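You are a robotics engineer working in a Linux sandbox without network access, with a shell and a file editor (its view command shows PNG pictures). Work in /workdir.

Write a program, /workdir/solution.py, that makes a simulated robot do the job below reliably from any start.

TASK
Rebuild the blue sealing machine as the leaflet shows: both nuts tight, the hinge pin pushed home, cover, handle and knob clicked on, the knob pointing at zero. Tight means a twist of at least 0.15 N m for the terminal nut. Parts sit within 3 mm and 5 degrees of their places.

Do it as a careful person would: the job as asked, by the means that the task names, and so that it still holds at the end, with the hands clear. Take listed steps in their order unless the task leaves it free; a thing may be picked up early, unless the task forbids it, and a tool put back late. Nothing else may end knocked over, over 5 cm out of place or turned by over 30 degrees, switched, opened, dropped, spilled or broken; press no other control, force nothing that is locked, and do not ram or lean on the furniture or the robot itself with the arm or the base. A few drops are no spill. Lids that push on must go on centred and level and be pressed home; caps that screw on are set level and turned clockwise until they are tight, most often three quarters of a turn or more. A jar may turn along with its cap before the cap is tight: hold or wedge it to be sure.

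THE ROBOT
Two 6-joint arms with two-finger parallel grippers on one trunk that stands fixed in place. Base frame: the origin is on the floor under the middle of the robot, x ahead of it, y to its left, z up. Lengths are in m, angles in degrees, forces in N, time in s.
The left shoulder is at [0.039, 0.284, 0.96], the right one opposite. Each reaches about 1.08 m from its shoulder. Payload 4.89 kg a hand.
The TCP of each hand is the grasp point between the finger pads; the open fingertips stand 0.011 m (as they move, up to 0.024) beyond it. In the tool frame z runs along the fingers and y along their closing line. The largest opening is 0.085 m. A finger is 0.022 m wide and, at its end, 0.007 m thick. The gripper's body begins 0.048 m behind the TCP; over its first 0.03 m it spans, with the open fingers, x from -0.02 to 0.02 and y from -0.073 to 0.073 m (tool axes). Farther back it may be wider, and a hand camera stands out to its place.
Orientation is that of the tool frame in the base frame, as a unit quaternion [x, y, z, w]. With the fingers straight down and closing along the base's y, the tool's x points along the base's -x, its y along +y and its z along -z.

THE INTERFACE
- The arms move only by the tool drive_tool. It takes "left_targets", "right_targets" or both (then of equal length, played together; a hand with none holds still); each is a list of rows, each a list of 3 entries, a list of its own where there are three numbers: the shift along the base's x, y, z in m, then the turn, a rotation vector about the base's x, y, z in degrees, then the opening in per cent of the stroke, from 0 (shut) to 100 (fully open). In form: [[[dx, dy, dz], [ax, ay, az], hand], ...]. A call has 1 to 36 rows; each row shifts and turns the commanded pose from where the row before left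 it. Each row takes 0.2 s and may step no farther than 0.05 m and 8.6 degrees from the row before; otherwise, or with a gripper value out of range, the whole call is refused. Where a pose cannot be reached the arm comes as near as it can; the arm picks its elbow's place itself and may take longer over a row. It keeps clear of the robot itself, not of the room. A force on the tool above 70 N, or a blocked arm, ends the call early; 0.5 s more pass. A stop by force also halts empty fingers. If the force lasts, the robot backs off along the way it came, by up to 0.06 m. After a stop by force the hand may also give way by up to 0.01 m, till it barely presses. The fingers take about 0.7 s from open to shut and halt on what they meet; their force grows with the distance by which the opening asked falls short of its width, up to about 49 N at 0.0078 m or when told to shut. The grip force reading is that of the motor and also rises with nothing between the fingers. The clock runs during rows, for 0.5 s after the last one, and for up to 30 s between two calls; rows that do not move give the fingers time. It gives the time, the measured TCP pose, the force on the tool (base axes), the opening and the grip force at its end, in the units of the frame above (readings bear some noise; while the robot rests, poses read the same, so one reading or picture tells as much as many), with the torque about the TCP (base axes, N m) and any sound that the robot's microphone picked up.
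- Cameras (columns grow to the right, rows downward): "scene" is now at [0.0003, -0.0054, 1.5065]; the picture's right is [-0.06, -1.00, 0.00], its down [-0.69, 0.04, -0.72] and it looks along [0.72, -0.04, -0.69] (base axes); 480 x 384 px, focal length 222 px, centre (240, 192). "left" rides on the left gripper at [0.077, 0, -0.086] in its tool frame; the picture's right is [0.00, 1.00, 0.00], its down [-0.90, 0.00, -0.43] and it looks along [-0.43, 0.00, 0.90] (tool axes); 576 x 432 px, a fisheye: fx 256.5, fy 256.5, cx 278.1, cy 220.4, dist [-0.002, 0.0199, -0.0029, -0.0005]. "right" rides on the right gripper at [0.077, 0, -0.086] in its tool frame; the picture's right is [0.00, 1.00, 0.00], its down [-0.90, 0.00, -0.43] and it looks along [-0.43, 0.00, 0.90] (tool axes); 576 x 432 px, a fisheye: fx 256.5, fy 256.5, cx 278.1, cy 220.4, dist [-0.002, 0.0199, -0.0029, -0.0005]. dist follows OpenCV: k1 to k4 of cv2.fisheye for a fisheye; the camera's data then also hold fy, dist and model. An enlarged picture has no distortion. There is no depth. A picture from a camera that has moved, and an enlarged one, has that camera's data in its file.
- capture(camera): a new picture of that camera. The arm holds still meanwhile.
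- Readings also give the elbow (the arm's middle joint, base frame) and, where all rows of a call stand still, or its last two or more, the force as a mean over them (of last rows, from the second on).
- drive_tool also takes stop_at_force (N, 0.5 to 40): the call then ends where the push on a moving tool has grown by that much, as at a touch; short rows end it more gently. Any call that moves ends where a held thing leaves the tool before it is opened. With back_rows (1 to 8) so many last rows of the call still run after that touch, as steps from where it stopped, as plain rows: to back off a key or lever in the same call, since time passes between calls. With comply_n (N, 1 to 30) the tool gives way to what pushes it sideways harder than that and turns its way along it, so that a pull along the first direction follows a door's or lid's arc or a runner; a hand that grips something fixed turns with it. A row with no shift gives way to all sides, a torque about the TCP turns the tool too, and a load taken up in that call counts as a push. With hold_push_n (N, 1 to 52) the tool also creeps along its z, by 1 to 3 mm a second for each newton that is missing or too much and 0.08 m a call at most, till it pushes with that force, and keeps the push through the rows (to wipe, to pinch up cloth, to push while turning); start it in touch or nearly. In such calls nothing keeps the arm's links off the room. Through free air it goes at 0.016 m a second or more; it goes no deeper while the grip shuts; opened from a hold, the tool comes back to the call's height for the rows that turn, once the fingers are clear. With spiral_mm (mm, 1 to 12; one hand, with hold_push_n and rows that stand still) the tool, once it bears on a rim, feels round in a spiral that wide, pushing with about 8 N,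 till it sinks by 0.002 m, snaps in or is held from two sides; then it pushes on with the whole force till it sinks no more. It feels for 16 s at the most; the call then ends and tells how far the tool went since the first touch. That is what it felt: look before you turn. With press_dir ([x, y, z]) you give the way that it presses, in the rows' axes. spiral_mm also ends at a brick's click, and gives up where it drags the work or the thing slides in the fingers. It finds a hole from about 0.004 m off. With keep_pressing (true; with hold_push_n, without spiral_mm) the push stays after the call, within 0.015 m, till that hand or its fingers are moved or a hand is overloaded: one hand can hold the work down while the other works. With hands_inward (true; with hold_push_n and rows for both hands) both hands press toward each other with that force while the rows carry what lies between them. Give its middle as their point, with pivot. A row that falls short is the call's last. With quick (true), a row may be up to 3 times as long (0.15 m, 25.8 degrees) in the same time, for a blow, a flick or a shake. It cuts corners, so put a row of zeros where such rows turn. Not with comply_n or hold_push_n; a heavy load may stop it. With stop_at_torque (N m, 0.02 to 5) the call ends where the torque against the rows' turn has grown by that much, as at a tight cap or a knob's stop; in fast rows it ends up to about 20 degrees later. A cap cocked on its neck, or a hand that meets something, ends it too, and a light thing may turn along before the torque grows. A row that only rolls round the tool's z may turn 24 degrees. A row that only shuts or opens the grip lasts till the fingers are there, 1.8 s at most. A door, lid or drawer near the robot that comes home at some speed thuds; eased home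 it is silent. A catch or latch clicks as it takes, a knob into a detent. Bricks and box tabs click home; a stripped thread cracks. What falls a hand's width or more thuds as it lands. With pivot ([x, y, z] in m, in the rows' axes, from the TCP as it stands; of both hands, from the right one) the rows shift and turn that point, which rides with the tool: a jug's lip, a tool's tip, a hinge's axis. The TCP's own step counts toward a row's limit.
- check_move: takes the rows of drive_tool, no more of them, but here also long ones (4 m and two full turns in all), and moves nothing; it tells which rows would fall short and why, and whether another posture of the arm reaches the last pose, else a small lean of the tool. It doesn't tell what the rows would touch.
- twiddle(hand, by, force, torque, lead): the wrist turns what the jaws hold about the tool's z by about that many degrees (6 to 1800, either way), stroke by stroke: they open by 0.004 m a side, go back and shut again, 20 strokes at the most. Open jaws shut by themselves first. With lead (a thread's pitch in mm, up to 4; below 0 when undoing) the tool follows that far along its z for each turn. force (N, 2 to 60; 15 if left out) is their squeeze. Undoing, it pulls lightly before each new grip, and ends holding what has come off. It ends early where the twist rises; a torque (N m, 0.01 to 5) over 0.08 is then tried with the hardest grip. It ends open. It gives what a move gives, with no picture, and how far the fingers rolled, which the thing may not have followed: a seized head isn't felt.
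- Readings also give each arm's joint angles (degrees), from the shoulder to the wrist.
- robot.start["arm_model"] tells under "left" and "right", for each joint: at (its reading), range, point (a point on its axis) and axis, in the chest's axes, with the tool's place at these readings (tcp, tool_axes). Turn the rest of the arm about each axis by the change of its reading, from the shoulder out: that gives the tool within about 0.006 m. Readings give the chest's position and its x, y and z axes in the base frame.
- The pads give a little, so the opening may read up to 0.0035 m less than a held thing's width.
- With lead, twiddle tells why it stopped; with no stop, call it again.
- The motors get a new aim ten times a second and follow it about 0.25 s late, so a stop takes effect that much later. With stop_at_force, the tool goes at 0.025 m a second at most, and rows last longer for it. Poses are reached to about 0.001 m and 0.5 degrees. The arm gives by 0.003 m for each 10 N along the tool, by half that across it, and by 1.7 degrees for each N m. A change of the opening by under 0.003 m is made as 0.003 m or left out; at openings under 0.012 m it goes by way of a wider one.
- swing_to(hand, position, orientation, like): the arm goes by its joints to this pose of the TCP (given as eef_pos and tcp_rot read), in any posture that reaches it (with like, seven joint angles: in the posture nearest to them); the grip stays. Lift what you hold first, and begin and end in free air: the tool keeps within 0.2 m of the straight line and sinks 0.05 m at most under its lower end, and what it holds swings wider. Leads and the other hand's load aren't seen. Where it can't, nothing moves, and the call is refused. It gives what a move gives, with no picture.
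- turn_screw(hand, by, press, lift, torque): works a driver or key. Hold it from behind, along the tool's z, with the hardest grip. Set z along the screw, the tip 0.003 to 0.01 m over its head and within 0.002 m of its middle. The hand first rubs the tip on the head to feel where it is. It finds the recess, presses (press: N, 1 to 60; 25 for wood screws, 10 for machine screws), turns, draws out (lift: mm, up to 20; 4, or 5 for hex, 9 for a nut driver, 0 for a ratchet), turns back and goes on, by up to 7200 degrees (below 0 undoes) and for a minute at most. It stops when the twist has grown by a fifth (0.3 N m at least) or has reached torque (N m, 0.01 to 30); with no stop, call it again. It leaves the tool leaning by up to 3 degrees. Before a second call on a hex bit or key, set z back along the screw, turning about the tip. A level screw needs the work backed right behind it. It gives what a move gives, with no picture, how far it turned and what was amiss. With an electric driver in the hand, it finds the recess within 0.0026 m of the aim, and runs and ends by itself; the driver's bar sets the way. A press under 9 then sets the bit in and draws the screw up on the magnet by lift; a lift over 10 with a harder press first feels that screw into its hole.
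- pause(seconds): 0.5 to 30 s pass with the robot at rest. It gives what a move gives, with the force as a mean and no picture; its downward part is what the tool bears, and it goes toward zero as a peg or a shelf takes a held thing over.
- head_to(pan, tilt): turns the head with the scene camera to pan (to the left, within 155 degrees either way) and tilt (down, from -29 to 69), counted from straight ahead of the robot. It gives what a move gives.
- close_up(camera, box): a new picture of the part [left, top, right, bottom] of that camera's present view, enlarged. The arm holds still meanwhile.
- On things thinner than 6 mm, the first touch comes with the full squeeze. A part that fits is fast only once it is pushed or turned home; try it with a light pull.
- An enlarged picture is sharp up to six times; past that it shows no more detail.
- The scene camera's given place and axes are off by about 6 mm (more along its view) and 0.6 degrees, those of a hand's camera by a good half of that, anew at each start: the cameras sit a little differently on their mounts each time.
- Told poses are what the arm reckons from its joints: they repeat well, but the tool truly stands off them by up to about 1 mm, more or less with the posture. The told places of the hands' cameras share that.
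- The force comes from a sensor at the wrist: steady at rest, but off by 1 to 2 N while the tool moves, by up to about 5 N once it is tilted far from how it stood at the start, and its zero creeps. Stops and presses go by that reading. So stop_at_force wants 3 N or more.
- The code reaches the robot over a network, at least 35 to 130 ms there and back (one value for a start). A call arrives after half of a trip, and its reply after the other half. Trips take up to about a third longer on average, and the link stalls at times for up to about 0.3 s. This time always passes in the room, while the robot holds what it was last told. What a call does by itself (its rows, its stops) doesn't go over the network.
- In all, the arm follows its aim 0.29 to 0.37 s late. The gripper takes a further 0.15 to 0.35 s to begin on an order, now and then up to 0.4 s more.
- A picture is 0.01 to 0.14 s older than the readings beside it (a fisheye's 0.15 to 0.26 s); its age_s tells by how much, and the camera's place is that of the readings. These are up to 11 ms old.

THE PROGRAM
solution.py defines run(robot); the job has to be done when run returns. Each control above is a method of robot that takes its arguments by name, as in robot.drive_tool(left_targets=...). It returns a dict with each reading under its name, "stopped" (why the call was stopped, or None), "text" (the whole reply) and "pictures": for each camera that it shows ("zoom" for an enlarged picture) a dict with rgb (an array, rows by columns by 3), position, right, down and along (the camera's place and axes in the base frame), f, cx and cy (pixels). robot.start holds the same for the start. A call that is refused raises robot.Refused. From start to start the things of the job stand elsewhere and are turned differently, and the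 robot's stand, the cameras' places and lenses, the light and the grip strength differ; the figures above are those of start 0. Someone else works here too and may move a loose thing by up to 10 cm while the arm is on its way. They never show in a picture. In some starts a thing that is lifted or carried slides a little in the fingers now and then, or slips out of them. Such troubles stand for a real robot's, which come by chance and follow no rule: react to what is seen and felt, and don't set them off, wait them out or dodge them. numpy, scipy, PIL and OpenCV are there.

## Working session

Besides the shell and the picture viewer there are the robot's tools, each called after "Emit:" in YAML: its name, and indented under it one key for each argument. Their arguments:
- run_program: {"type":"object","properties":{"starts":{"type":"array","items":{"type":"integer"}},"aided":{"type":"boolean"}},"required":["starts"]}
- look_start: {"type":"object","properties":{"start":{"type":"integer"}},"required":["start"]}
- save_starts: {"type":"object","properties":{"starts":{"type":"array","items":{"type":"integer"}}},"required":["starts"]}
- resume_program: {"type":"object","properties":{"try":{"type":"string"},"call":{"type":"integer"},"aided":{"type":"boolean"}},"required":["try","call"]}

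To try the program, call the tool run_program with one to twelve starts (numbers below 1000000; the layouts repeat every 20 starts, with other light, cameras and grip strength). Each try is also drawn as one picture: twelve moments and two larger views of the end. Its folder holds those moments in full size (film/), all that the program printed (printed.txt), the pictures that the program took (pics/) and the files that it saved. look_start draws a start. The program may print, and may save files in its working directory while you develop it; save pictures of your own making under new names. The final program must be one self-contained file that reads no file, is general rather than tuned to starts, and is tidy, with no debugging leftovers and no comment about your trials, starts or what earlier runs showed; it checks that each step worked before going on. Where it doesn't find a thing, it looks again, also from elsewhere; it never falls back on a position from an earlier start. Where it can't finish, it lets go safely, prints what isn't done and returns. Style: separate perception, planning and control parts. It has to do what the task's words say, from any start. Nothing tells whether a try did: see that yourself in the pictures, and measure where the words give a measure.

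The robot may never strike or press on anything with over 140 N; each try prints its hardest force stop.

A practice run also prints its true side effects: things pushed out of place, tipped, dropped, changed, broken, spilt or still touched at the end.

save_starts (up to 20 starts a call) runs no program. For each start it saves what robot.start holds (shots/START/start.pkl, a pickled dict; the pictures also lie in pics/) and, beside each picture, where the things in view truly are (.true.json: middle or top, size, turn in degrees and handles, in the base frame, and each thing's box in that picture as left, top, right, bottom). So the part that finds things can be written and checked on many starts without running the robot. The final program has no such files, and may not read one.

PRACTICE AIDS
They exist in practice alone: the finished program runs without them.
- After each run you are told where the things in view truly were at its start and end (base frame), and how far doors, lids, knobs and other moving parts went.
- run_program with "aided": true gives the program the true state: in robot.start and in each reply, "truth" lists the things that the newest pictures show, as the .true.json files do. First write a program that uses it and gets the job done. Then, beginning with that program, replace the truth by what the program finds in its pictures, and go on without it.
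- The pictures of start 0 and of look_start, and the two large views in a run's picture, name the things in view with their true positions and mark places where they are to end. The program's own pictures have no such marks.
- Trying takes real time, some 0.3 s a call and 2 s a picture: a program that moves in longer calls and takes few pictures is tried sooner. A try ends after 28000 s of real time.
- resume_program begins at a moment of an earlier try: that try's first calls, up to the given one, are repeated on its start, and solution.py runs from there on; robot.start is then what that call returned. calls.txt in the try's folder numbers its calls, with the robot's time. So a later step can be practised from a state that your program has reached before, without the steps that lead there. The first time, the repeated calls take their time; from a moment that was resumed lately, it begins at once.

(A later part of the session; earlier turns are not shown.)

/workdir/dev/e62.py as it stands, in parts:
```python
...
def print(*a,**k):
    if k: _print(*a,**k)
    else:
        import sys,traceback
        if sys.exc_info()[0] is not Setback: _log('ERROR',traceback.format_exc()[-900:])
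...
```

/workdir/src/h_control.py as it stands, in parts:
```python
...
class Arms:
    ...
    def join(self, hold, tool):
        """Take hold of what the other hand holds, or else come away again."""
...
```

```bash
cd /workdir && cat > /tmp/chk.py <<'E'
import numpy as np
D={
124:((0.772,-0.118,-92),dict(arm=(0.788,-0.117),pin=(0.777,-0.228),cover=(0.789,-0.091),handle=(0.791,-0.031),knob=(0.742,-0.086))),
125:((0.812,-0.002,83),dict(arm=(0.796,-0.001),pin=(0.815,0.108),cover=(0.792,-0.027),handle=(0.786,-0.087),knob=(0.839,-0.036))),
126:((0.675,-0.066,-44),dict(arm=(0.686,-0.053),pin=(0.762,-0.135),cover=(0.667,-0.036),handle=(0.624,0.006),knob=(0.632,-0.068))),
127:((0.774,0.154,-84.4),dict(arm=(0.791,0.157),pin=(0.795,0.046),cover=(0.788,0.183),handle=(0.783,0.242),knob=(0.741,0.181))),
128:((0.742,-0.019,-38),dict(arm=(0.751,-0.005),pin=(0.835,-0.078),cover=(0.73,0.01),handle=(0.683,0.048),knob=(0.699,-0.025))),
129:((0.798,-0.035,-43.3),dict(arm=(0.809,-0.022),pin=(0.885,-0.103),cover=(0.79,-0.005),handle=(0.747,0.037),knob=(0.755,-0.037))),
130:((0.817,-0.077,-47),dict(arm=(0.828,-0.065),pin=(0.9,-0.15),cover=(0.81,-0.047),handle=(0.769,-0.003),knob=(0.774,-0.077))),
131:((0.882,-0.09,-100),dict(arm=(0.898,-0.092),pin=(0.873,-0.2),cover=(0.902,-0.066),handle=(0.913,-0.007),knob=(0.857,-0.055))),
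132:((0.774,-0.139,90),dict(arm=(0.758,-0.141),cover=(0.758,-0.166),handle=(0.757,-0.227),knob=(0.805,-0.17))),
133:((0.872,-0.081,-92.4),dict(arm=(0.889,-0.081),pin=(0.877,-0.192),cover=(0.889,-0.055),handle=(0.893,0.005),knob=(0.842,-0.05))),
134:((0.677,-0.015,-39),dict(arm=(0.686,-0.001),pin=(0.769,-0.076),cover=(0.666,0.014),handle=(0.619,0.053),knob=(0.634,-0.021))),
135:((0.844,-0.008,-93.3),dict(arm=(0.861,-0.008),pin=(0.848,-0.118),cover=(0.861,0.018),handle=(0.866,0.078),knob=(0.815,0.023))),
}
for s,((x,y,a),P) in D.items():
    c,n=np.cos(np.radians(a)),np.sin(np.radians(a))
    print(s,' '.join('%s(%.1f,%.1f)'%(k,1e3*((p[0]-x)*c+(p[1]-y)*n),1e3*(-(p[0]-x)*n+(p[1]-y)*c)) for k,p in P.items()))
E
python3 /tmp/chk.py
cat dev/mont.py | head -20
F=""; for s in 124 125 126 127 128 129 130 131 132 133 134 135; do echo $s $(ls runs/061_start$s/pics/*zoom.png | tail -12 | xargs -n1 basename | tr '\n' ' '); done; tail -75 runs/061_start132/calls.txt | cut -c1-120
```

```text
124 arm(-1.6,16.0) pin(109.8,8.8) cover(-27.6,16.0) handle(-87.6,16.0) knob(-30.9,-31.1)
125 arm(-1.0,16.0) pin(109.5,10.4) cover(-27.3,16.8) handle(-87.5,15.4) knob(-30.5,-30.9)
126 arm(-1.1,17.0) pin(110.5,10.8) cover(-26.6,16.0) handle(-86.7,16.4) knob(-29.5,-31.3)
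127 arm(-1.3,17.2) pin(109.5,10.4) cover(-27.5,16.8) handle(-86.7,17.5) knob(-30.1,-30.2)
128 arm(-1.5,16.6) pin(109.6,10.8) cover(-27.3,15.5) handle(-87.7,16.5) knob(-30.2,-31.2)
129 arm(-0.9,17.0) pin(110.0,10.2) cover(-26.4,16.3) handle(-86.5,17.4) knob(-29.9,-30.9)
130 arm(-1.3,16.2) pin(110.0,10.9) cover(-26.7,15.3) handle(-86.9,15.4) knob(-29.3,-31.4)
131 arm(-0.8,16.1) pin(109.9,10.2) cover(-27.1,15.5) handle(-87.1,16.1) knob(-30.1,-30.7)
132 arm(-2.0,16.0) cover(-27.0,16.0) handle(-88.0,17.0) knob(-31.0,-31.0)
133 arm(-0.7,17.0) pin(110.7,9.6) cover(-26.7,15.9) handle(-86.8,17.4) knob(-29.7,-31.3)
134 arm(-1.8,16.5) pin(109.9,10.5) cover(-26.8,15.6) handle(-87.9,16.3) knob(-29.6,-31.7)
135 arm(-1.0,17.0) pin(109.6,10.3) cover(-26.9,15.5) handle(-87.1,17.0) knob(-29.3,-30.7)
import sys,cv2,numpy as np
# usage: mont.py out cols scale rot files...
out,cols,sc,rot=sys.argv[1],int(sys.argv[2]),float(sys.argv[3]),int(sys.argv[4])
ims=[]
for f in sys.argv[5:]:
    im=cv2.imread(f)
    if rot: im=cv2.rotate(im,cv2.ROTATE_180)
    if sc!=1: im=cv2.resize(im,None,fx=sc,fy=sc,interpolation=cv2.INTER_AREA if sc<1 else cv2.INTER_CUBIC)
    im=im.copy(); cv2.putText(im,'/'.join(f.split('/')[-3::2])[-28:-4],(3,12),0,0.4,(0,255,255),1)
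    ims.append(im)
H=max(i.shape[0] for i in ims);W=max(i.shape[1] for i in ims)
rows=(len(ims)+cols-1)//cols
M=np.zeros((rows*H,cols*W,3),np.uint8)
for k,i in enumerate(ims): M[k//cols*H:k//cols*H+i.shape[0],k%cols*W:k%cols*W+i.shape[1]]=i
cv2.imwrite(out,M)
124 472_zoom.png 473_zoom.png 488_zoom.png 518_zoom.png 531_zoom.png 532_zoom.png 585_zoom.png 586_zoom.png 603_zoom.png 604_zoom.png 632_zoom.png 633_zoom.png
125 516_zoom.png 517_zoom.png 563_zoom.png 564_zoom.png 571_zoom.png 572_zoom.png 591_zoom.png 592_zoom.png 606_zoom.png 607_zoom.png 633_zoom.png 634_zoom.png
126 494_zoom.png 522_zoom.png 535_zoom.png 536_zoom.png 596_zoom.png 597_zoom.png 612_zoom.png 613_zoom.png 617_zoom.png 618_zoom.png 642_zoom.png 643_zoom.png
127 506_zoom.png 521_zoom.png 540_zoom.png 569_zoom.png 583_zoom.png 584_zoom.png 641_zoom.png 642_zoom.png 656_zoom.png 657_zoom.png 686_zoom.png 687_zoom.png
128 473_zoom.png 474_zoom.png 489_zoom.png 520_zoom.png 534_zoom.png 535_zoom.png 588_zoom.png 589_zoom.png 606_zoom.png 607_zoom.png 633_zoom.png 634_zoom.png
129 711_zoom.png 714_zoom.png 729_zoom.png 756_zoom.png 769_zoom.png 770_zoom.png 827_zoom.png 828_zoom.png 843_zoom.png 844_zoom.png 865_zoom.png 866_zoom.png
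130 529_zoom.png 544_zoom.png 548_zoom.png 579_zoom.png 594_zoom.png 595_zoom.png 653_zoom.png 654_zoom.png 669_zoom.png 670_zoom.png 697_zoom.png 698_zoom.png
131 534_zoom.png 563_zoom.png 577_zoom.png 578_zoom.png 632_zoom.png 633_zoom.png 649_zoom.png 650_zoom.png 687_zoom.png 688_zoom.png 714_zoom.png 715_zoom.png
132 572_zoom.png 573_zoom.png 629_zoom.png 630_zoom.png 634_zoom.png 635_zoom.png 647_zoom.png 648_zoom.png 667_zoom.png 668_zoom.png 693_zoom.png 694_zoom.png
133 540_zoom.png 541_zoom.png 558_zoom.png 584_zoom.png 598_zoom.png 599_zoom.png 653_zoom.png 654_zoom.png 674_zoom.png 675_zoom.png 698_zoom.png 699_zoom.png
134 495_zoom.png 527_zoom.png 540_zoom.png 541_zoom.png 596_zoom.png 597_zoom.png 613_zoom.png 614_zoom.png 648_zoom.png 649_zoom.png 673_zoom.png 674_zoom.png
135 513_zoom.png 514_zoom.png 531_zoom.png 563_zoom.png 576_zoom.png 577_zoom.png 631_zoom.png 632_zoom.png 648_zoom.png 649_zoom.png 672_zoom.png 673_zoom.png
566 907.2 s pause
567 907.2 s capture
568 908.4 s drive_tool
569 909.4 s drive_tool
570 910.3 s drive_tool
571 911.9 s drive_tool
572 913.0 s drive_tool
573 914.1 s pause
574 914.1 s capture
575 914.2 s close_up
576 914.2 s close_up
577 920.7 s drive_tool
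578 921.8 s pause
579 921.8 s capture
580 921.9 s close_up
581 921.9 s close_up
582 925.4 s drive_tool
583 926.4 s pause
584 928.2 s drive_tool
585 929.5 s drive_tool
586 930.5 s drive_tool
587 936.6 s drive_tool
588 937.5 s drive_tool
589 939.1 s drive_tool
590 940.2 s drive_tool
591 941.3 s pause
592 941.3 s capture
593 941.4 s close_up
594 941.5 s close_up
595 947.6 s drive_tool
596 948.6 s drive_tool
597 954.4 s drive_tool
598 955.3 s drive_tool
599 956.3 s pause
600 956.4 s capture
601 957.8 s drive_tool
602 958.9 s pause
603 958.9 s capture
604 961.2 s drive_tool
605 963.1 s drive_tool
606 964.7 s drive_tool
607 973.5 s drive_tool
608 975.7 s drive_tool
609 976.6 s drive_tool
610 977.6 s pause
611 977.7 s capture
612 977.8 s close_up
613 977.8 s close_up
614 982.1 s drive_tool
615 983.4 s drive_tool
616 984.5 s pause
617 985.4 s drive_tool
618 986.4 s drive_tool
619 987.3 s drive_tool
620 988.2 s drive_tool
621 989.2 s drive_tool
622 990.1 s drive_tool
623 991.1 s drive_tool
624 992.0 s drive_tool
625 993.0 s drive_tool
626 993.9 s drive_tool
627 994.8 s drive_tool
628 995.8 s drive_tool
629 996.7 s drive_tool
630 997.6 s drive_tool
631 998.6 s drive_tool
632 999.5 s drive_tool
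633 1001.3 s drive_tool
634 1002.4 s drive_tool
635 1003.5 s pause
636 1003.5 s capture
637 1003.6 s close_up
638 1003.6 s close_up
639 1011.6 s drive_tool
640 1012.5 s drive_tool
```

```bash
cd /workdir; F=""; for s in 124 125 126 127 128 129 130 131 132 133 134 135; do F="$F $(ls runs/061_start$s/pics/*zoom.png | tail -2 | head -1)"; done; python3 dev/mont.py /tmp/m1.png 4 0.6 0 $F; F=""; for s in 124 125 126 127 128 129 130 131 132 133 134 135; do F="$F $(ls runs/061_start$s/pics/*zoom.png | tail -1)"; done; python3 dev/mont.py /tmp/m2.png 4 0.6 0 $F; python3 -c "
import cv2;print(cv2.imread('/tmp/m1.png').shape,cv2.imread('/tmp/m2.png').shape)"
```

```text
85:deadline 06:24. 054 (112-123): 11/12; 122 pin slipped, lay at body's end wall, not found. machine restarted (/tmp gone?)
87:resume 054_start122 @560 works (state runs/055_start122/state_pin.pkl; dev/e75.py dumps outlooks -> runs/056). plan: find parts at wall + drag primitive
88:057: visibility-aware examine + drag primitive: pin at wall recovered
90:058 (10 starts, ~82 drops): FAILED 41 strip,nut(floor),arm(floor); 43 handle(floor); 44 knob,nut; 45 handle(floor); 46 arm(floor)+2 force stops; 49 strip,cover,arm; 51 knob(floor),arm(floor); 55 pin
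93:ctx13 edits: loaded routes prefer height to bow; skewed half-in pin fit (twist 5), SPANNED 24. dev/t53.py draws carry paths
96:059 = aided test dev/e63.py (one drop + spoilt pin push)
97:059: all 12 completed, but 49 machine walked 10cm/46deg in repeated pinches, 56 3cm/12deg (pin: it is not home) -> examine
(1038, 1384, 3) (1038, 1384, 3)
```

View /tmp/m1.png

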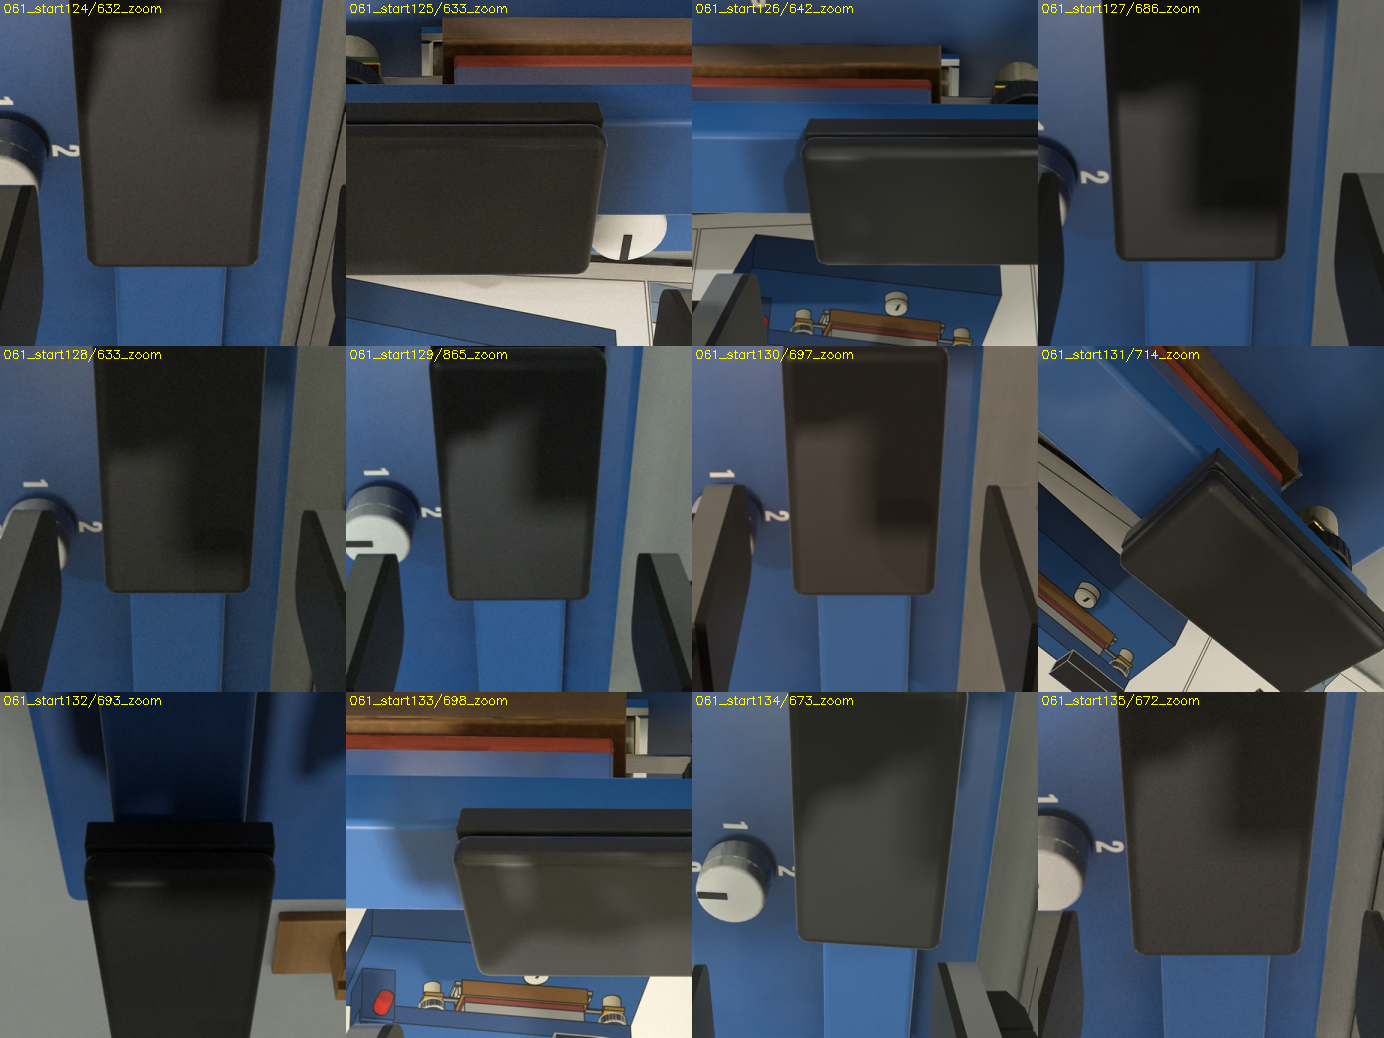

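```bash
cd /workdir/runs && python3 ../dev/mont.py /tmp/m3.png 4 0.6 0 061_start124/pics/585_zoom.png 061_start125/pics/571_zoom.png 061_start126/pics/596_zoom.png 061_start127/pics/641_zoom.png 061_start128/pics/588_zoom.png 061_start129/pics/827_zoom.png 061_start130/pics/653_zoom.png 061_start131/pics/632_zoom.png 061_start132/pics/634_zoom.png 061_start133/pics/653_zoom.png 061_start134/pics/596_zoom.png 061_start135/pics/631_zoom.png
```

```text
(no output)
```

View /tmp/m3.png

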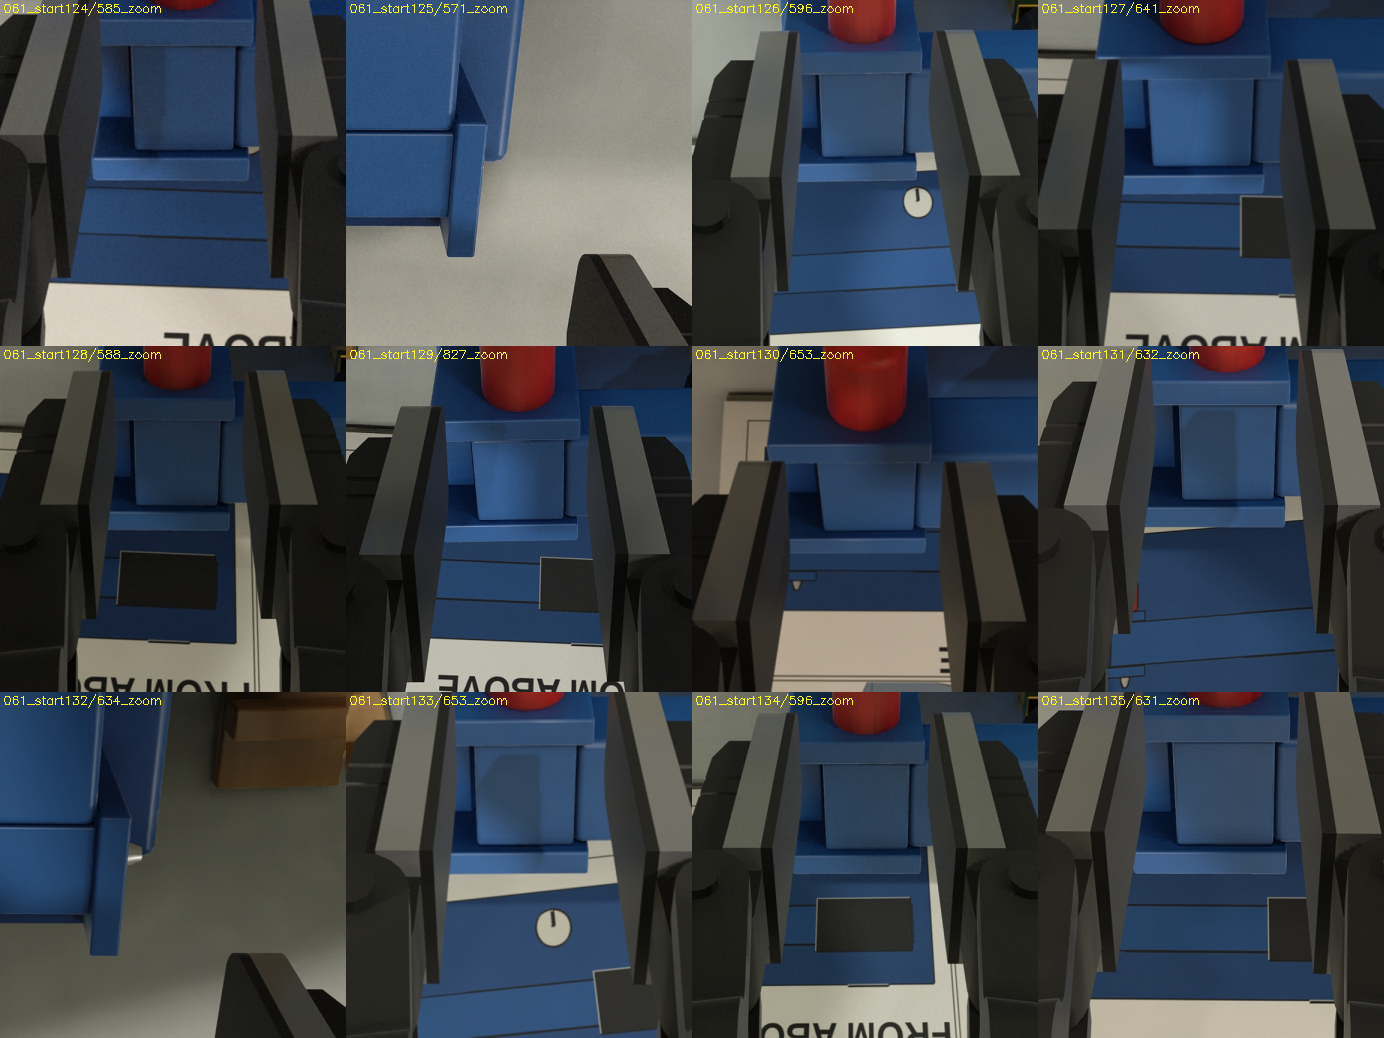

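```bash
cd /workdir/runs && python3 ../dev/mont.py /tmp/m4.png 3 0.75 0 061_start125/pics/572_zoom.png 061_start132/pics/635_zoom.png $(ls 061_start132/pics/63[1-3]_*t.png | tail -1) 061_start132/pics/629_zoom.png 061_start132/pics/630_zoom.png 061_start132/film/11_1013s.png; cd ..; sed -n 1,60p solution.py
```

```text
"""Rebuilds the blue sealing machine in the order of its leaflet: knob, bar, strip, nuts, cover, arm, pin, handle.

Perception finds things by their colours, and measures them by fitting the edges of their models to the pictures.
Planning chooses a hand, a hold and a free way for each part. Control moves the arms, by feel near any contact.
The job joins these, checks each step by sight, force or sound, and does again what has not worked.
"""

import copy
import itertools
from dataclasses import dataclass, field, replace

import cv2
import numpy as np
from scipy.spatial import cKDTree
from scipy.spatial.transform import Rotation

MM = 0.001
HANDS = ("left", "right")
X, Y, Z = np.eye(3)


# ======================================================================
# Geometry: a pose is a 4 x 4 matrix, lengths are in m, angles in degrees
# ======================================================================

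def unit(v):
    v = np.asarray(v, float)
    return v / np.maximum(np.linalg.norm(v, axis=-1, keepdims=True), 1e-12)


def pose(position=(0, 0, 0), rotation=None):
    matrix = np.eye(4)
    matrix[:3, 3] = position
    if rotation is not None:
        matrix[:3, :3] = rotation
    return matrix


def shift(x=0.0, y=0.0, z=0.0):
    return pose((x, y, z))


def turn(axis, degrees):
    return pose(rotation=cv2.Rodrigues(np.radians(degrees) * np.asarray(axis, float))[0])


def inverse(matrix):
    return pose(-matrix[:3, :3].T @ matrix[:3, 3], matrix[:3, :3].T)


def apply(matrix, points):
    return np.asarray(points, float) @ matrix[:3, :3].T + matrix[:3, 3]


def nudge(step):
    """The pose of a small step: a shift in m, then a rotation vector in radians."""
    return pose(step[:3], cv2.Rodrigues(np.asarray(step[3:], float))[0])


def step_of(matrix):
```

View /tmp/m4.png

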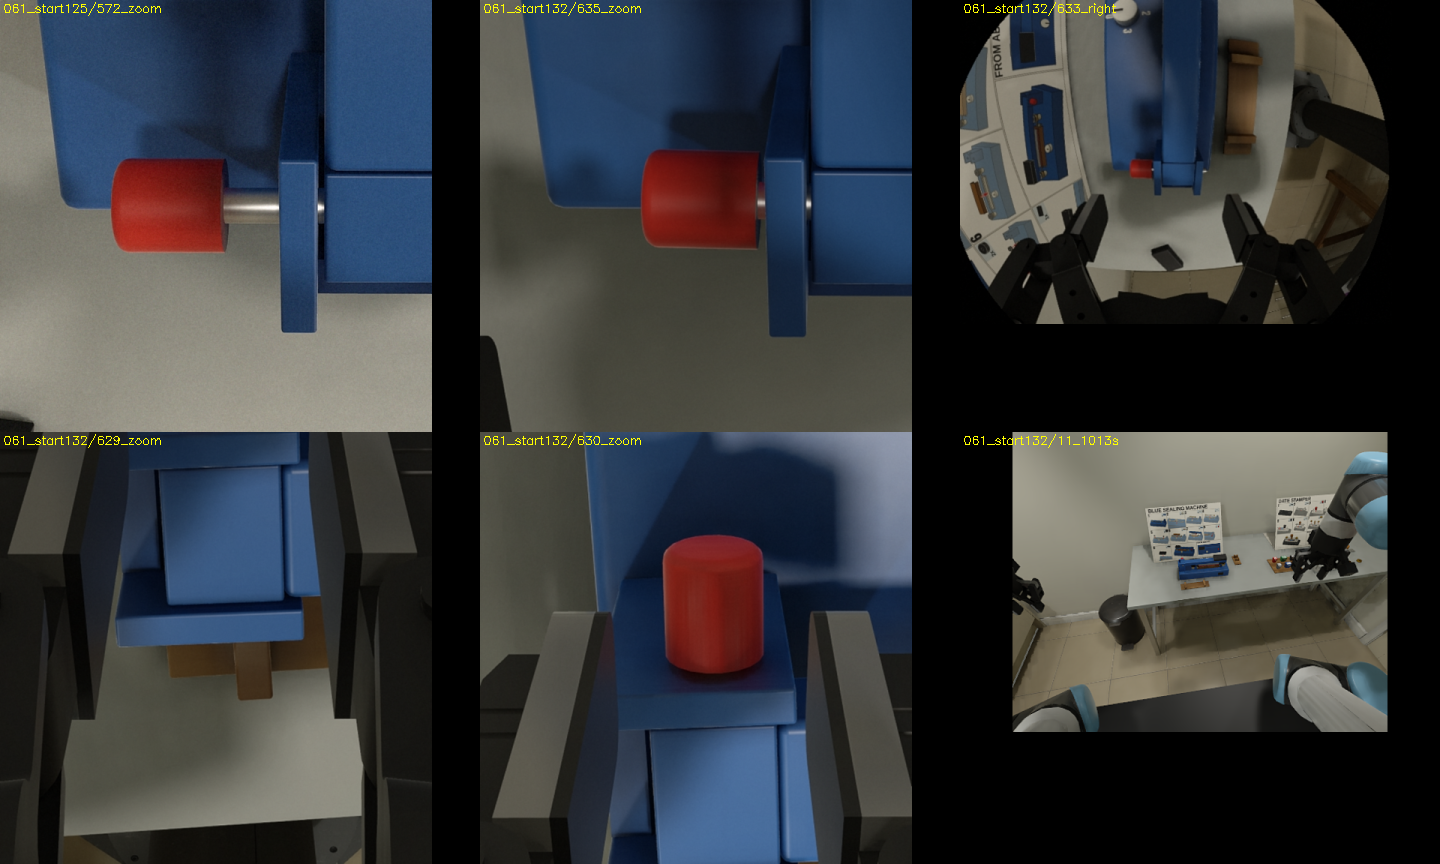

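```bash
cd /workdir/runs && python3 ../dev/mont.py /tmp/m5.png 2 0.75 0 061_start125/pics/592_zoom.png 061_start125/pics/591_zoom.png 061_start132/pics/648_zoom.png 061_start132/pics/647_zoom.png; cd ..; cp solution.py /workdir/src_061_solution.py
```

```text
(no output)
```

View /tmp/m5.png

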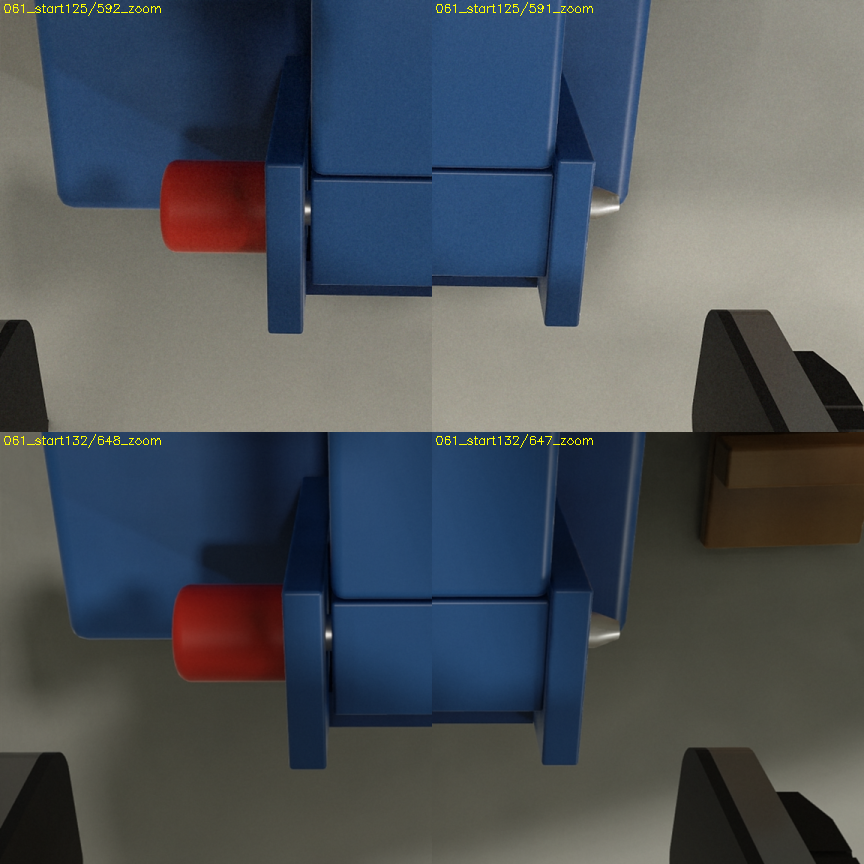

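Emit:
run_program:
  starts: [136,137,138,139,140,141,142,143]

```text
start 136: the program ran to its end; ended at 1043 s after 646 calls; force stops 0; side effects: none; picture: runs/062_start136/film.png
truly, at the start (base frame, m): sealing machine body middle [0.86, 0.032, 0.781], turned -91.0 degrees; insulating bar middle [0.744, 0.228, 0.736], turned -178.0 degrees; heating strip middle [0.722, 0.044, 0.748], turned -94.0 degrees; pressing arm middle [0.743, -0.206, 0.751], turned -98.0 degrees; hinge pin middle [0.836, -0.221, 0.755], turned -111.0 degrees; terminal nut middle [0.898, 0.361, 0.736], turned 93.0 degrees; terminal nut middle [0.892, 0.258, 0.736], turned 123.0 degrees; strip cover middle [0.78, 0.319, 0.738], turned -69.0 degrees; arm handle middle [1.009, 0.336, 0.737], turned -148.0 degrees; timer knob middle [1.005, -0.229, 0.738], turned -136.0 degrees; pin rest middle [0.836, -0.222, 0.743], turned -111.0 degrees; strip rest middle [0.722, 0.044, 0.738], turned -94.0 degrees; year block middle [0.789, -0.428, 0.753], turned -89.0 degrees; day block middle [0.844, -0.426, 0.753], turned -89.0 degrees
truly, at the end (base frame, m): sealing machine body middle [0.859, 0.032, 0.781], turned -90.0 degrees; insulating bar middle [0.875, 0.059, 0.785], turned 90.0 degrees; heating strip middle [0.875, 0.059, 0.793], turned 89.0 degrees; pressing arm middle [0.875, 0.033, 0.816], turned -91.0 degrees; hinge pin middle [0.868, -0.078, 0.822], turned -91.0 degrees; terminal nut middle [0.874, -0.024, 0.802], turned -66.0 degrees; terminal nut middle [0.876, 0.142, 0.802], turned 55.0 degrees; strip cover middle [0.875, 0.059, 0.787], turned 90.0 degrees; arm handle middle [0.876, 0.119, 0.838], turned -90.0 degrees; timer knob middle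 [0.828, 0.062, 0.787], turned -90.0 degrees
second nut: the left arm was stopped (stopped in row 11 (left hand): the held thing left the tool; the commanded pose is now the measured one)

start 137: the program ran to its end; ended at 1056 s after 651 calls; force stops 0; side effects: none; picture: runs/062_start137/film.png
truly, at the start (base frame, m): sealing machine body middle [0.847, 0.076, 0.781], turned -82.0 degrees; insulating bar middle [0.685, 0.047, 0.736], turned 92.0 degrees; heating strip middle [0.724, 0.112, 0.748], turned -87.0 degrees; pressing arm middle [0.855, -0.206, 0.751], turned -2.0 degrees; hinge pin middle [0.83, -0.126, 0.755], turned -106.0 degrees; terminal nut middle [1.01, 0.375, 0.736], turned -78.0 degrees; terminal nut middle [0.841, 0.29, 0.736], turned 120.0 degrees; strip cover middle [0.709, 0.339, 0.738], turned 95.0 degrees; arm handle middle [0.819, 0.38, 0.737], turned -12.0 degrees; timer knob middle [0.922, -0.287, 0.738], turned -104.0 degrees; pin rest middle [0.83, -0.126, 0.743], turned -106.0 degrees; year block middle [0.803, -0.38, 0.753], turned -87.0 degrees; day block middle [0.857, -0.377, 0.753], turned -87.0 degrees; month block middle [0.805, -0.435, 0.753], turned -87.0 degrees; month block middle [0.86, -0.432, 0.753], turned -87.0 degrees; type board middle [0.833, -0.433, 0.734], turned -87.0 degrees
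truly, at the end (base frame, m): sealing machine body middle [0.847, 0.076, 0.781], turned -81.0 degrees; heating strip middle [0.858, 0.105, 0.793], turned 99.0 degrees; pressing arm middle [0.862, 0.079, 0.816], turned -81.0 degrees; hinge pin middle [0.873, -0.031, 0.822], turned -81.0 degrees; terminal nut middle [0.845, 0.187, 0.802], turned 17.0 degrees; strip cover middle [0.858, 0.105, 0.787], turned -81.0 degrees; arm handle middle [0.849, 0.164, 0.838], turned -81.0 degrees; timer knob middle [0.811, 0.101, 0.787], turned -80.0 degrees
arm: it does not sit in its place

start 138: the program ran to its end; ended at 1331 s after 778 calls; force stops 0; side effects: none; picture: runs/062_start138/film.png
truly, at the start (base frame, m): sealing machine body middle [0.785, -0.031, 0.781], turned -84.0 degrees; insulating bar middle [0.616, 0.261, 0.736], turned -90.0 degrees; heating strip middle [0.643, 0.021, 0.748], turned -97.0 degrees; pressing arm middle [0.67, -0.223, 0.751], turned -78.0 degrees; hinge pin middle [0.778, -0.244, 0.755], turned -62.0 degrees; terminal nut middle [0.761, 0.283, 0.736], turned -7.0 degrees; terminal nut middle [0.768, 0.172, 0.736], turned 79.0 degrees; strip cover middle [0.685, 0.193, 0.738], turned -86.0 degrees; arm handle middle [0.834, 0.28, 0.737], turned -157.0 degrees; timer knob middle [0.778, -0.321, 0.738], turned -50.0 degrees; pin rest middle [0.778, -0.244, 0.743], turned -62.0 degrees; year block middle [0.739, -0.467, 0.753], turned -87.0 degrees; day block middle [0.794, -0.465, 0.753], turned -87.0 degrees; strip rest middle [0.643, 0.021, 0.738], turned -97.0 degrees; month block middle [0.741, -0.522, 0.753], turned -87.0 degrees; month block middle [0.796, -0.52, 0.753], turned -87.0 degrees
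truly, at the end (base frame, m): sealing machine body middle [0.785, -0.031, 0.781], turned -83.0 degrees; heating strip middle [0.798, -0.003, 0.793], turned -83.0 degrees; pressing arm middle [0.801, -0.029, 0.816], turned -84.0 degrees; hinge pin middle [0.807, -0.14, 0.822], turned -84.0 degrees; terminal nut middle [0.788, 0.08, 0.802], turned 85.0 degrees; strip cover middle [0.797, -0.003, 0.787], turned 97.0 degrees; arm handle middle [0.791, 0.057, 0.838], turned 96.0 degrees; timer knob middle [0.75, -0.005, 0.787], turned -85.0 degrees
strip: the right arm was stopped (stopped in row 3 (right hand): the held thing left the tool; the commanded pose is now the measured one)
strip: it turns out to lie in its place
first nut: it is not made out between the fingers
first nut: the left arm was stopped (stopped in row 6 (left hand): the held thing left the tool; the commanded pose is now the measured one)
handle: the left arm was stopped (stopped in row 10 (left hand): the held thing left the tool; the commanded pose is now the measured one)

start 139: the program ran to its end; ended at 924 s after 588 calls; force stops 0; side effects: none; picture: runs/062_start139/film.png
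truly, at the start (base frame, m): sealing machine body middle [0.849, -0.072, 0.781], turned -99.0 degrees; insulating bar middle [0.691, 0.187, 0.736], turned -96.0 degrees; heating strip middle [0.728, -0.017, 0.748], turned -83.0 degrees; pressing arm middle [0.704, -0.254, 0.751], turned -113.0 degrees; hinge pin middle [0.828, -0.25, 0.755], turned -97.0 degrees; terminal nut middle [0.75, 0.136, 0.736], turned -144.0 degrees; strip cover middle [0.763, 0.23, 0.738], turned 92.0 degrees; arm handle middle [0.885, 0.201, 0.737], turned -91.0 degrees; timer knob middle [0.859, -0.351, 0.738], turned 11.0 degrees; pin rest middle [0.828, -0.251, 0.743], turned -97.0 degrees; year block middle [0.727, -0.52, 0.753], turned -96.0 degrees; strip rest middle [0.728, -0.017, 0.738], turned -83.0 degrees; day block middle [0.782, -0.526, 0.753], turned -96.0 degrees; month block middle [0.722, -0.575, 0.753], turned -96.0 degrees; month block middle [0.777, -0.581, 0.753], turned -96.0 degrees; type board middle [0.749, -0.578, 0.734], turned -96.0 degrees
truly, at the end (base frame, m): sealing machine body middle [0.849, -0.072, 0.781], turned -98.0 degrees; insulating bar middle [0.869, -0.047, 0.785], turned -98.0 degrees; heating strip middle [0.869, -0.048, 0.793], turned -98.0 degrees; pressing arm middle [0.865, -0.074, 0.816], turned -98.0 degrees; hinge pin middle [0.843, -0.183, 0.822], turned -98.0 degrees; terminal nut middle [0.88, 0.035, 0.802], turned 171.0 degrees; terminal nut middle [0.857, -0.13, 0.802], turned -161.0 degrees; strip cover middle [0.869, -0.048, 0.787], turned 82.0 degrees; arm handle middle [0.878, 0.011, 0.838], turned -98.0 degrees; timer knob middle [0.823, -0.038, 0.787], turned -98.0 degrees

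start 140: the program ran to its end; ended at 1019 s after 639 calls; force stops 0; side effects: none; picture: runs/062_start140/film.png
truly, at the start (base frame, m): sealing machine body middle [0.792, -0.039, 0.781], turned -85.0 degrees; insulating bar middle [0.679, 0.139, 0.736], turned -93.0 degrees; heating strip middle [0.66, -0.048, 0.748], turned -93.0 degrees; pressing arm middle [0.7, -0.304, 0.751], turned -88.0 degrees; hinge pin middle [0.777, -0.258, 0.755], turned -110.0 degrees; terminal nut middle [0.802, 0.303, 0.736], turned -9.0 degrees; terminal nut middle [0.795, 0.145, 0.736], turned 72.0 degrees; strip cover middle [0.715, 0.279, 0.738], turned -115.0 degrees; arm handle middle [0.886, 0.225, 0.737], turned 77.0 degrees; timer knob middle [0.914, -0.321, 0.738], turned -123.0 degrees; strip rest middle [0.66, -0.048, 0.738], turned -93.0 degrees; pin rest middle [0.777, -0.259, 0.743], turned -110.0 degrees
truly, at the end (base frame, m): sealing machine body middle [0.792, -0.039, 0.781], turned -85.0 degrees; heating strip middle [0.805, -0.01, 0.793], turned -85.0 degrees; pressing arm middle [0.808, -0.036, 0.816], turned -85.0 degrees; hinge pin middle [0.811, -0.148, 0.822], turned -85.0 degrees; terminal nut middle [0.798, 0.072, 0.802], turned -80.0 degrees; strip cover middle [0.805, -0.011, 0.787], turned 95.0 degrees; arm handle middle [0.801, 0.049, 0.838], turned -85.0 degrees; timer knob middle [0.758, -0.012, 0.787], turned -84.0 degrees

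start 141: the program ran to its end; ended at 1790 s after 940 calls; force stops 0; side effects: none; picture: runs/062_start141/film.png
truly, at the start (base frame, m): sealing machine body middle [0.793, -0.069, 0.781], turned -94.0 degrees; insulating bar middle [0.614, 0.182, 0.736], turned -96.0 degrees; heating strip middle [0.676, 0.0, 0.748], turned -94.0 degrees; pressing arm middle [0.681, -0.349, 0.751], turned 115.0 degrees; hinge pin middle [0.819, -0.278, 0.755], turned -93.0 degrees; terminal nut middle [0.786, 0.238, 0.736], turned -85.0 degrees; terminal nut middle [0.832, 0.133, 0.736], turned 68.0 degrees; strip cover middle [0.675, 0.167, 0.738], turned -70.0 degrees; arm handle middle [0.983, 0.229, 0.737], turned 174.0 degrees; timer knob middle [0.824, -0.339, 0.738], turned 103.0 degrees; pin rest middle [0.819, -0.278, 0.743], turned -93.0 degrees; year block middle [0.724, -0.541, 0.753], turned -89.0 degrees; day block middle [0.779, -0.54, 0.753], turned -89.0 degrees; strip rest middle [0.676, 0.0, 0.738], turned -94.0 degrees; month block middle [0.725, -0.596, 0.753], turned -89.0 degrees; month block middle [0.78, -0.595, 0.753], turned -89.0 degrees
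truly, at the end (base frame, m): sealing machine body middle [0.794, -0.069, 0.781], turned -93.0 degrees; heating strip middle [0.812, -0.042, 0.793], turned 87.0 degrees; pressing arm middle [0.81, -0.069, 0.816], turned -93.0 degrees; hinge pin middle [0.799, -0.179, 0.822], turned -93.0 degrees; terminal nut middle [0.816, 0.04, 0.802], turned -177.0 degrees; strip cover middle [0.812, -0.042, 0.787], turned 88.0 degrees; arm handle middle [0.815, 0.017, 0.838], turned 87.0 degrees; timer knob middle [0.765, -0.037, 0.787], turned -93.0 degrees
strip: the right arm was stopped (stopped in row 25 (right hand): the held thing left the tool; the commanded pose is now the measured one)
strip: the fingers met something on the way down
first nut: the left arm was stopped (stopped in row 5 (left hand): the held thing left the tool; the commanded pose is now the measured one)
handle: the left arm was stopped (stopped in row 15 (left hand): the held thing left the tool; the commanded pose is now the measured one)

start 142: the program ran to its end; ended at 995 s after 636 calls; force stops 0; side effects: none; picture: runs/062_start142/film.png
truly, at the start (base frame, m): sealing machine body middle [0.795, -0.117, 0.781], turned -91.0 degrees; insulating bar middle [0.655, 0.092, 0.736], turned -116.0 degrees; heating strip middle [0.688, -0.095, 0.748], turned -97.0 degrees; pressing arm middle [0.655, -0.339, 0.751], turned -101.0 degrees; hinge pin middle [0.8, -0.345, 0.755], turned -110.0 degrees; terminal nut middle [0.898, 0.16, 0.736], turned 100.0 degrees; terminal nut middle [0.837, 0.083, 0.736], turned -177.0 degrees; strip cover middle [0.748, 0.147, 0.738], turned 98.0 degrees; arm handle middle [0.969, 0.226, 0.737], turned -146.0 degrees;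 timer knob middle [0.79, -0.442, 0.738], turned -148.0 degrees; pin rest middle [0.799, -0.346, 0.743], turned -110.0 degrees; strip rest middle [0.688, -0.095, 0.738], turned -97.0 degrees; year block middle [0.706, -0.553, 0.753], turned -90.0 degrees; day block middle [0.761, -0.553, 0.753], turned -90.0 degrees; month block middle [0.706, -0.608, 0.753], turned -90.0 degrees; month block middle [0.761, -0.608, 0.753], turned -90.0 degrees
truly, at the end (base frame, m): sealing machine body middle [0.795, -0.117, 0.781], turned -90.0 degrees; insulating bar middle [0.81, -0.09, 0.785], turned 90.0 degrees; heating strip middle [0.811, -0.089, 0.793], turned 90.0 degrees; pressing arm middle [0.812, -0.116, 0.816], turned -91.0 degrees; hinge pin middle [0.804, -0.227, 0.822], turned -91.0 degrees; terminal nut middle [0.811, -0.007, 0.802], turned 93.0 degrees; strip cover middle [0.811, -0.09, 0.787], turned 90.0 degrees; arm handle middle [0.813, -0.03, 0.838], turned 90.0 degrees; timer knob middle [0.764, -0.087, 0.787], turned -90.0 degrees

start 143: the program ran to its end; ended at 1223 s after 723 calls; force stops 0; side effects: none; picture: runs/062_start143/film.png
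truly, at the start (base frame, m): sealing machine body middle [0.795, -0.077, 0.781], turned -88.0 degrees; insulating bar middle [0.643, 0.21, 0.736], turned -113.0 degrees; heating strip middle [0.673, -0.081, 0.748], turned -101.0 degrees; pressing arm middle [0.689, -0.314, 0.751], turned -90.0 degrees; hinge pin middle [0.786, -0.264, 0.755], turned -78.0 degrees; terminal nut middle [0.79, 0.264, 0.736], turned -177.0 degrees; terminal nut middle [0.657, 0.104, 0.736], turned -166.0 degrees; strip cover middle [0.748, 0.255, 0.738], turned -86.0 degrees; arm handle middle [0.859, 0.259, 0.737], turned -52.0 degrees; timer knob middle [0.795, -0.363, 0.738], turned 150.0 degrees; pin rest middle [0.786, -0.265, 0.743], turned -78.0 degrees; strip rest middle [0.673, -0.081, 0.738], turned -101.0 degrees; year block middle [0.733, -0.501, 0.753], turned -88.0 degrees; day block middle [0.788, -0.499, 0.753], turned -88.0 degrees; month block middle [0.735, -0.556, 0.753], turned -88.0 degrees; month block middle [0.79, -0.554, 0.753], turned -88.0 degrees
truly, at the end (base frame, m): sealing machine body middle [0.795, -0.077, 0.781], turned -88.0 degrees; heating strip middle [0.81, -0.049, 0.793], turned -88.0 degrees; pressing arm middle [0.811, -0.075, 0.816], turned -88.0 degrees; hinge pin middle [0.809, -0.186, 0.822], turned -88.0 degrees; terminal nut middle [0.806, 0.034, 0.802], turned 150.0 degrees; strip cover middle [0.81, -0.049, 0.787], turned 92.0 degrees; arm handle middle [0.808, 0.011, 0.838], turned -87.0 degrees; timer knob middle [0.763, -0.048, 0.787], turned -87.0 degrees
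strip: the right arm was stopped (stopped in row 6 (right hand): the held thing left the tool; the commanded pose is now the measured one)
handle: the left arm was stopped (stopped in row 4 (left hand): the held thing left the tool; the commanded pose is now the measured one)
```

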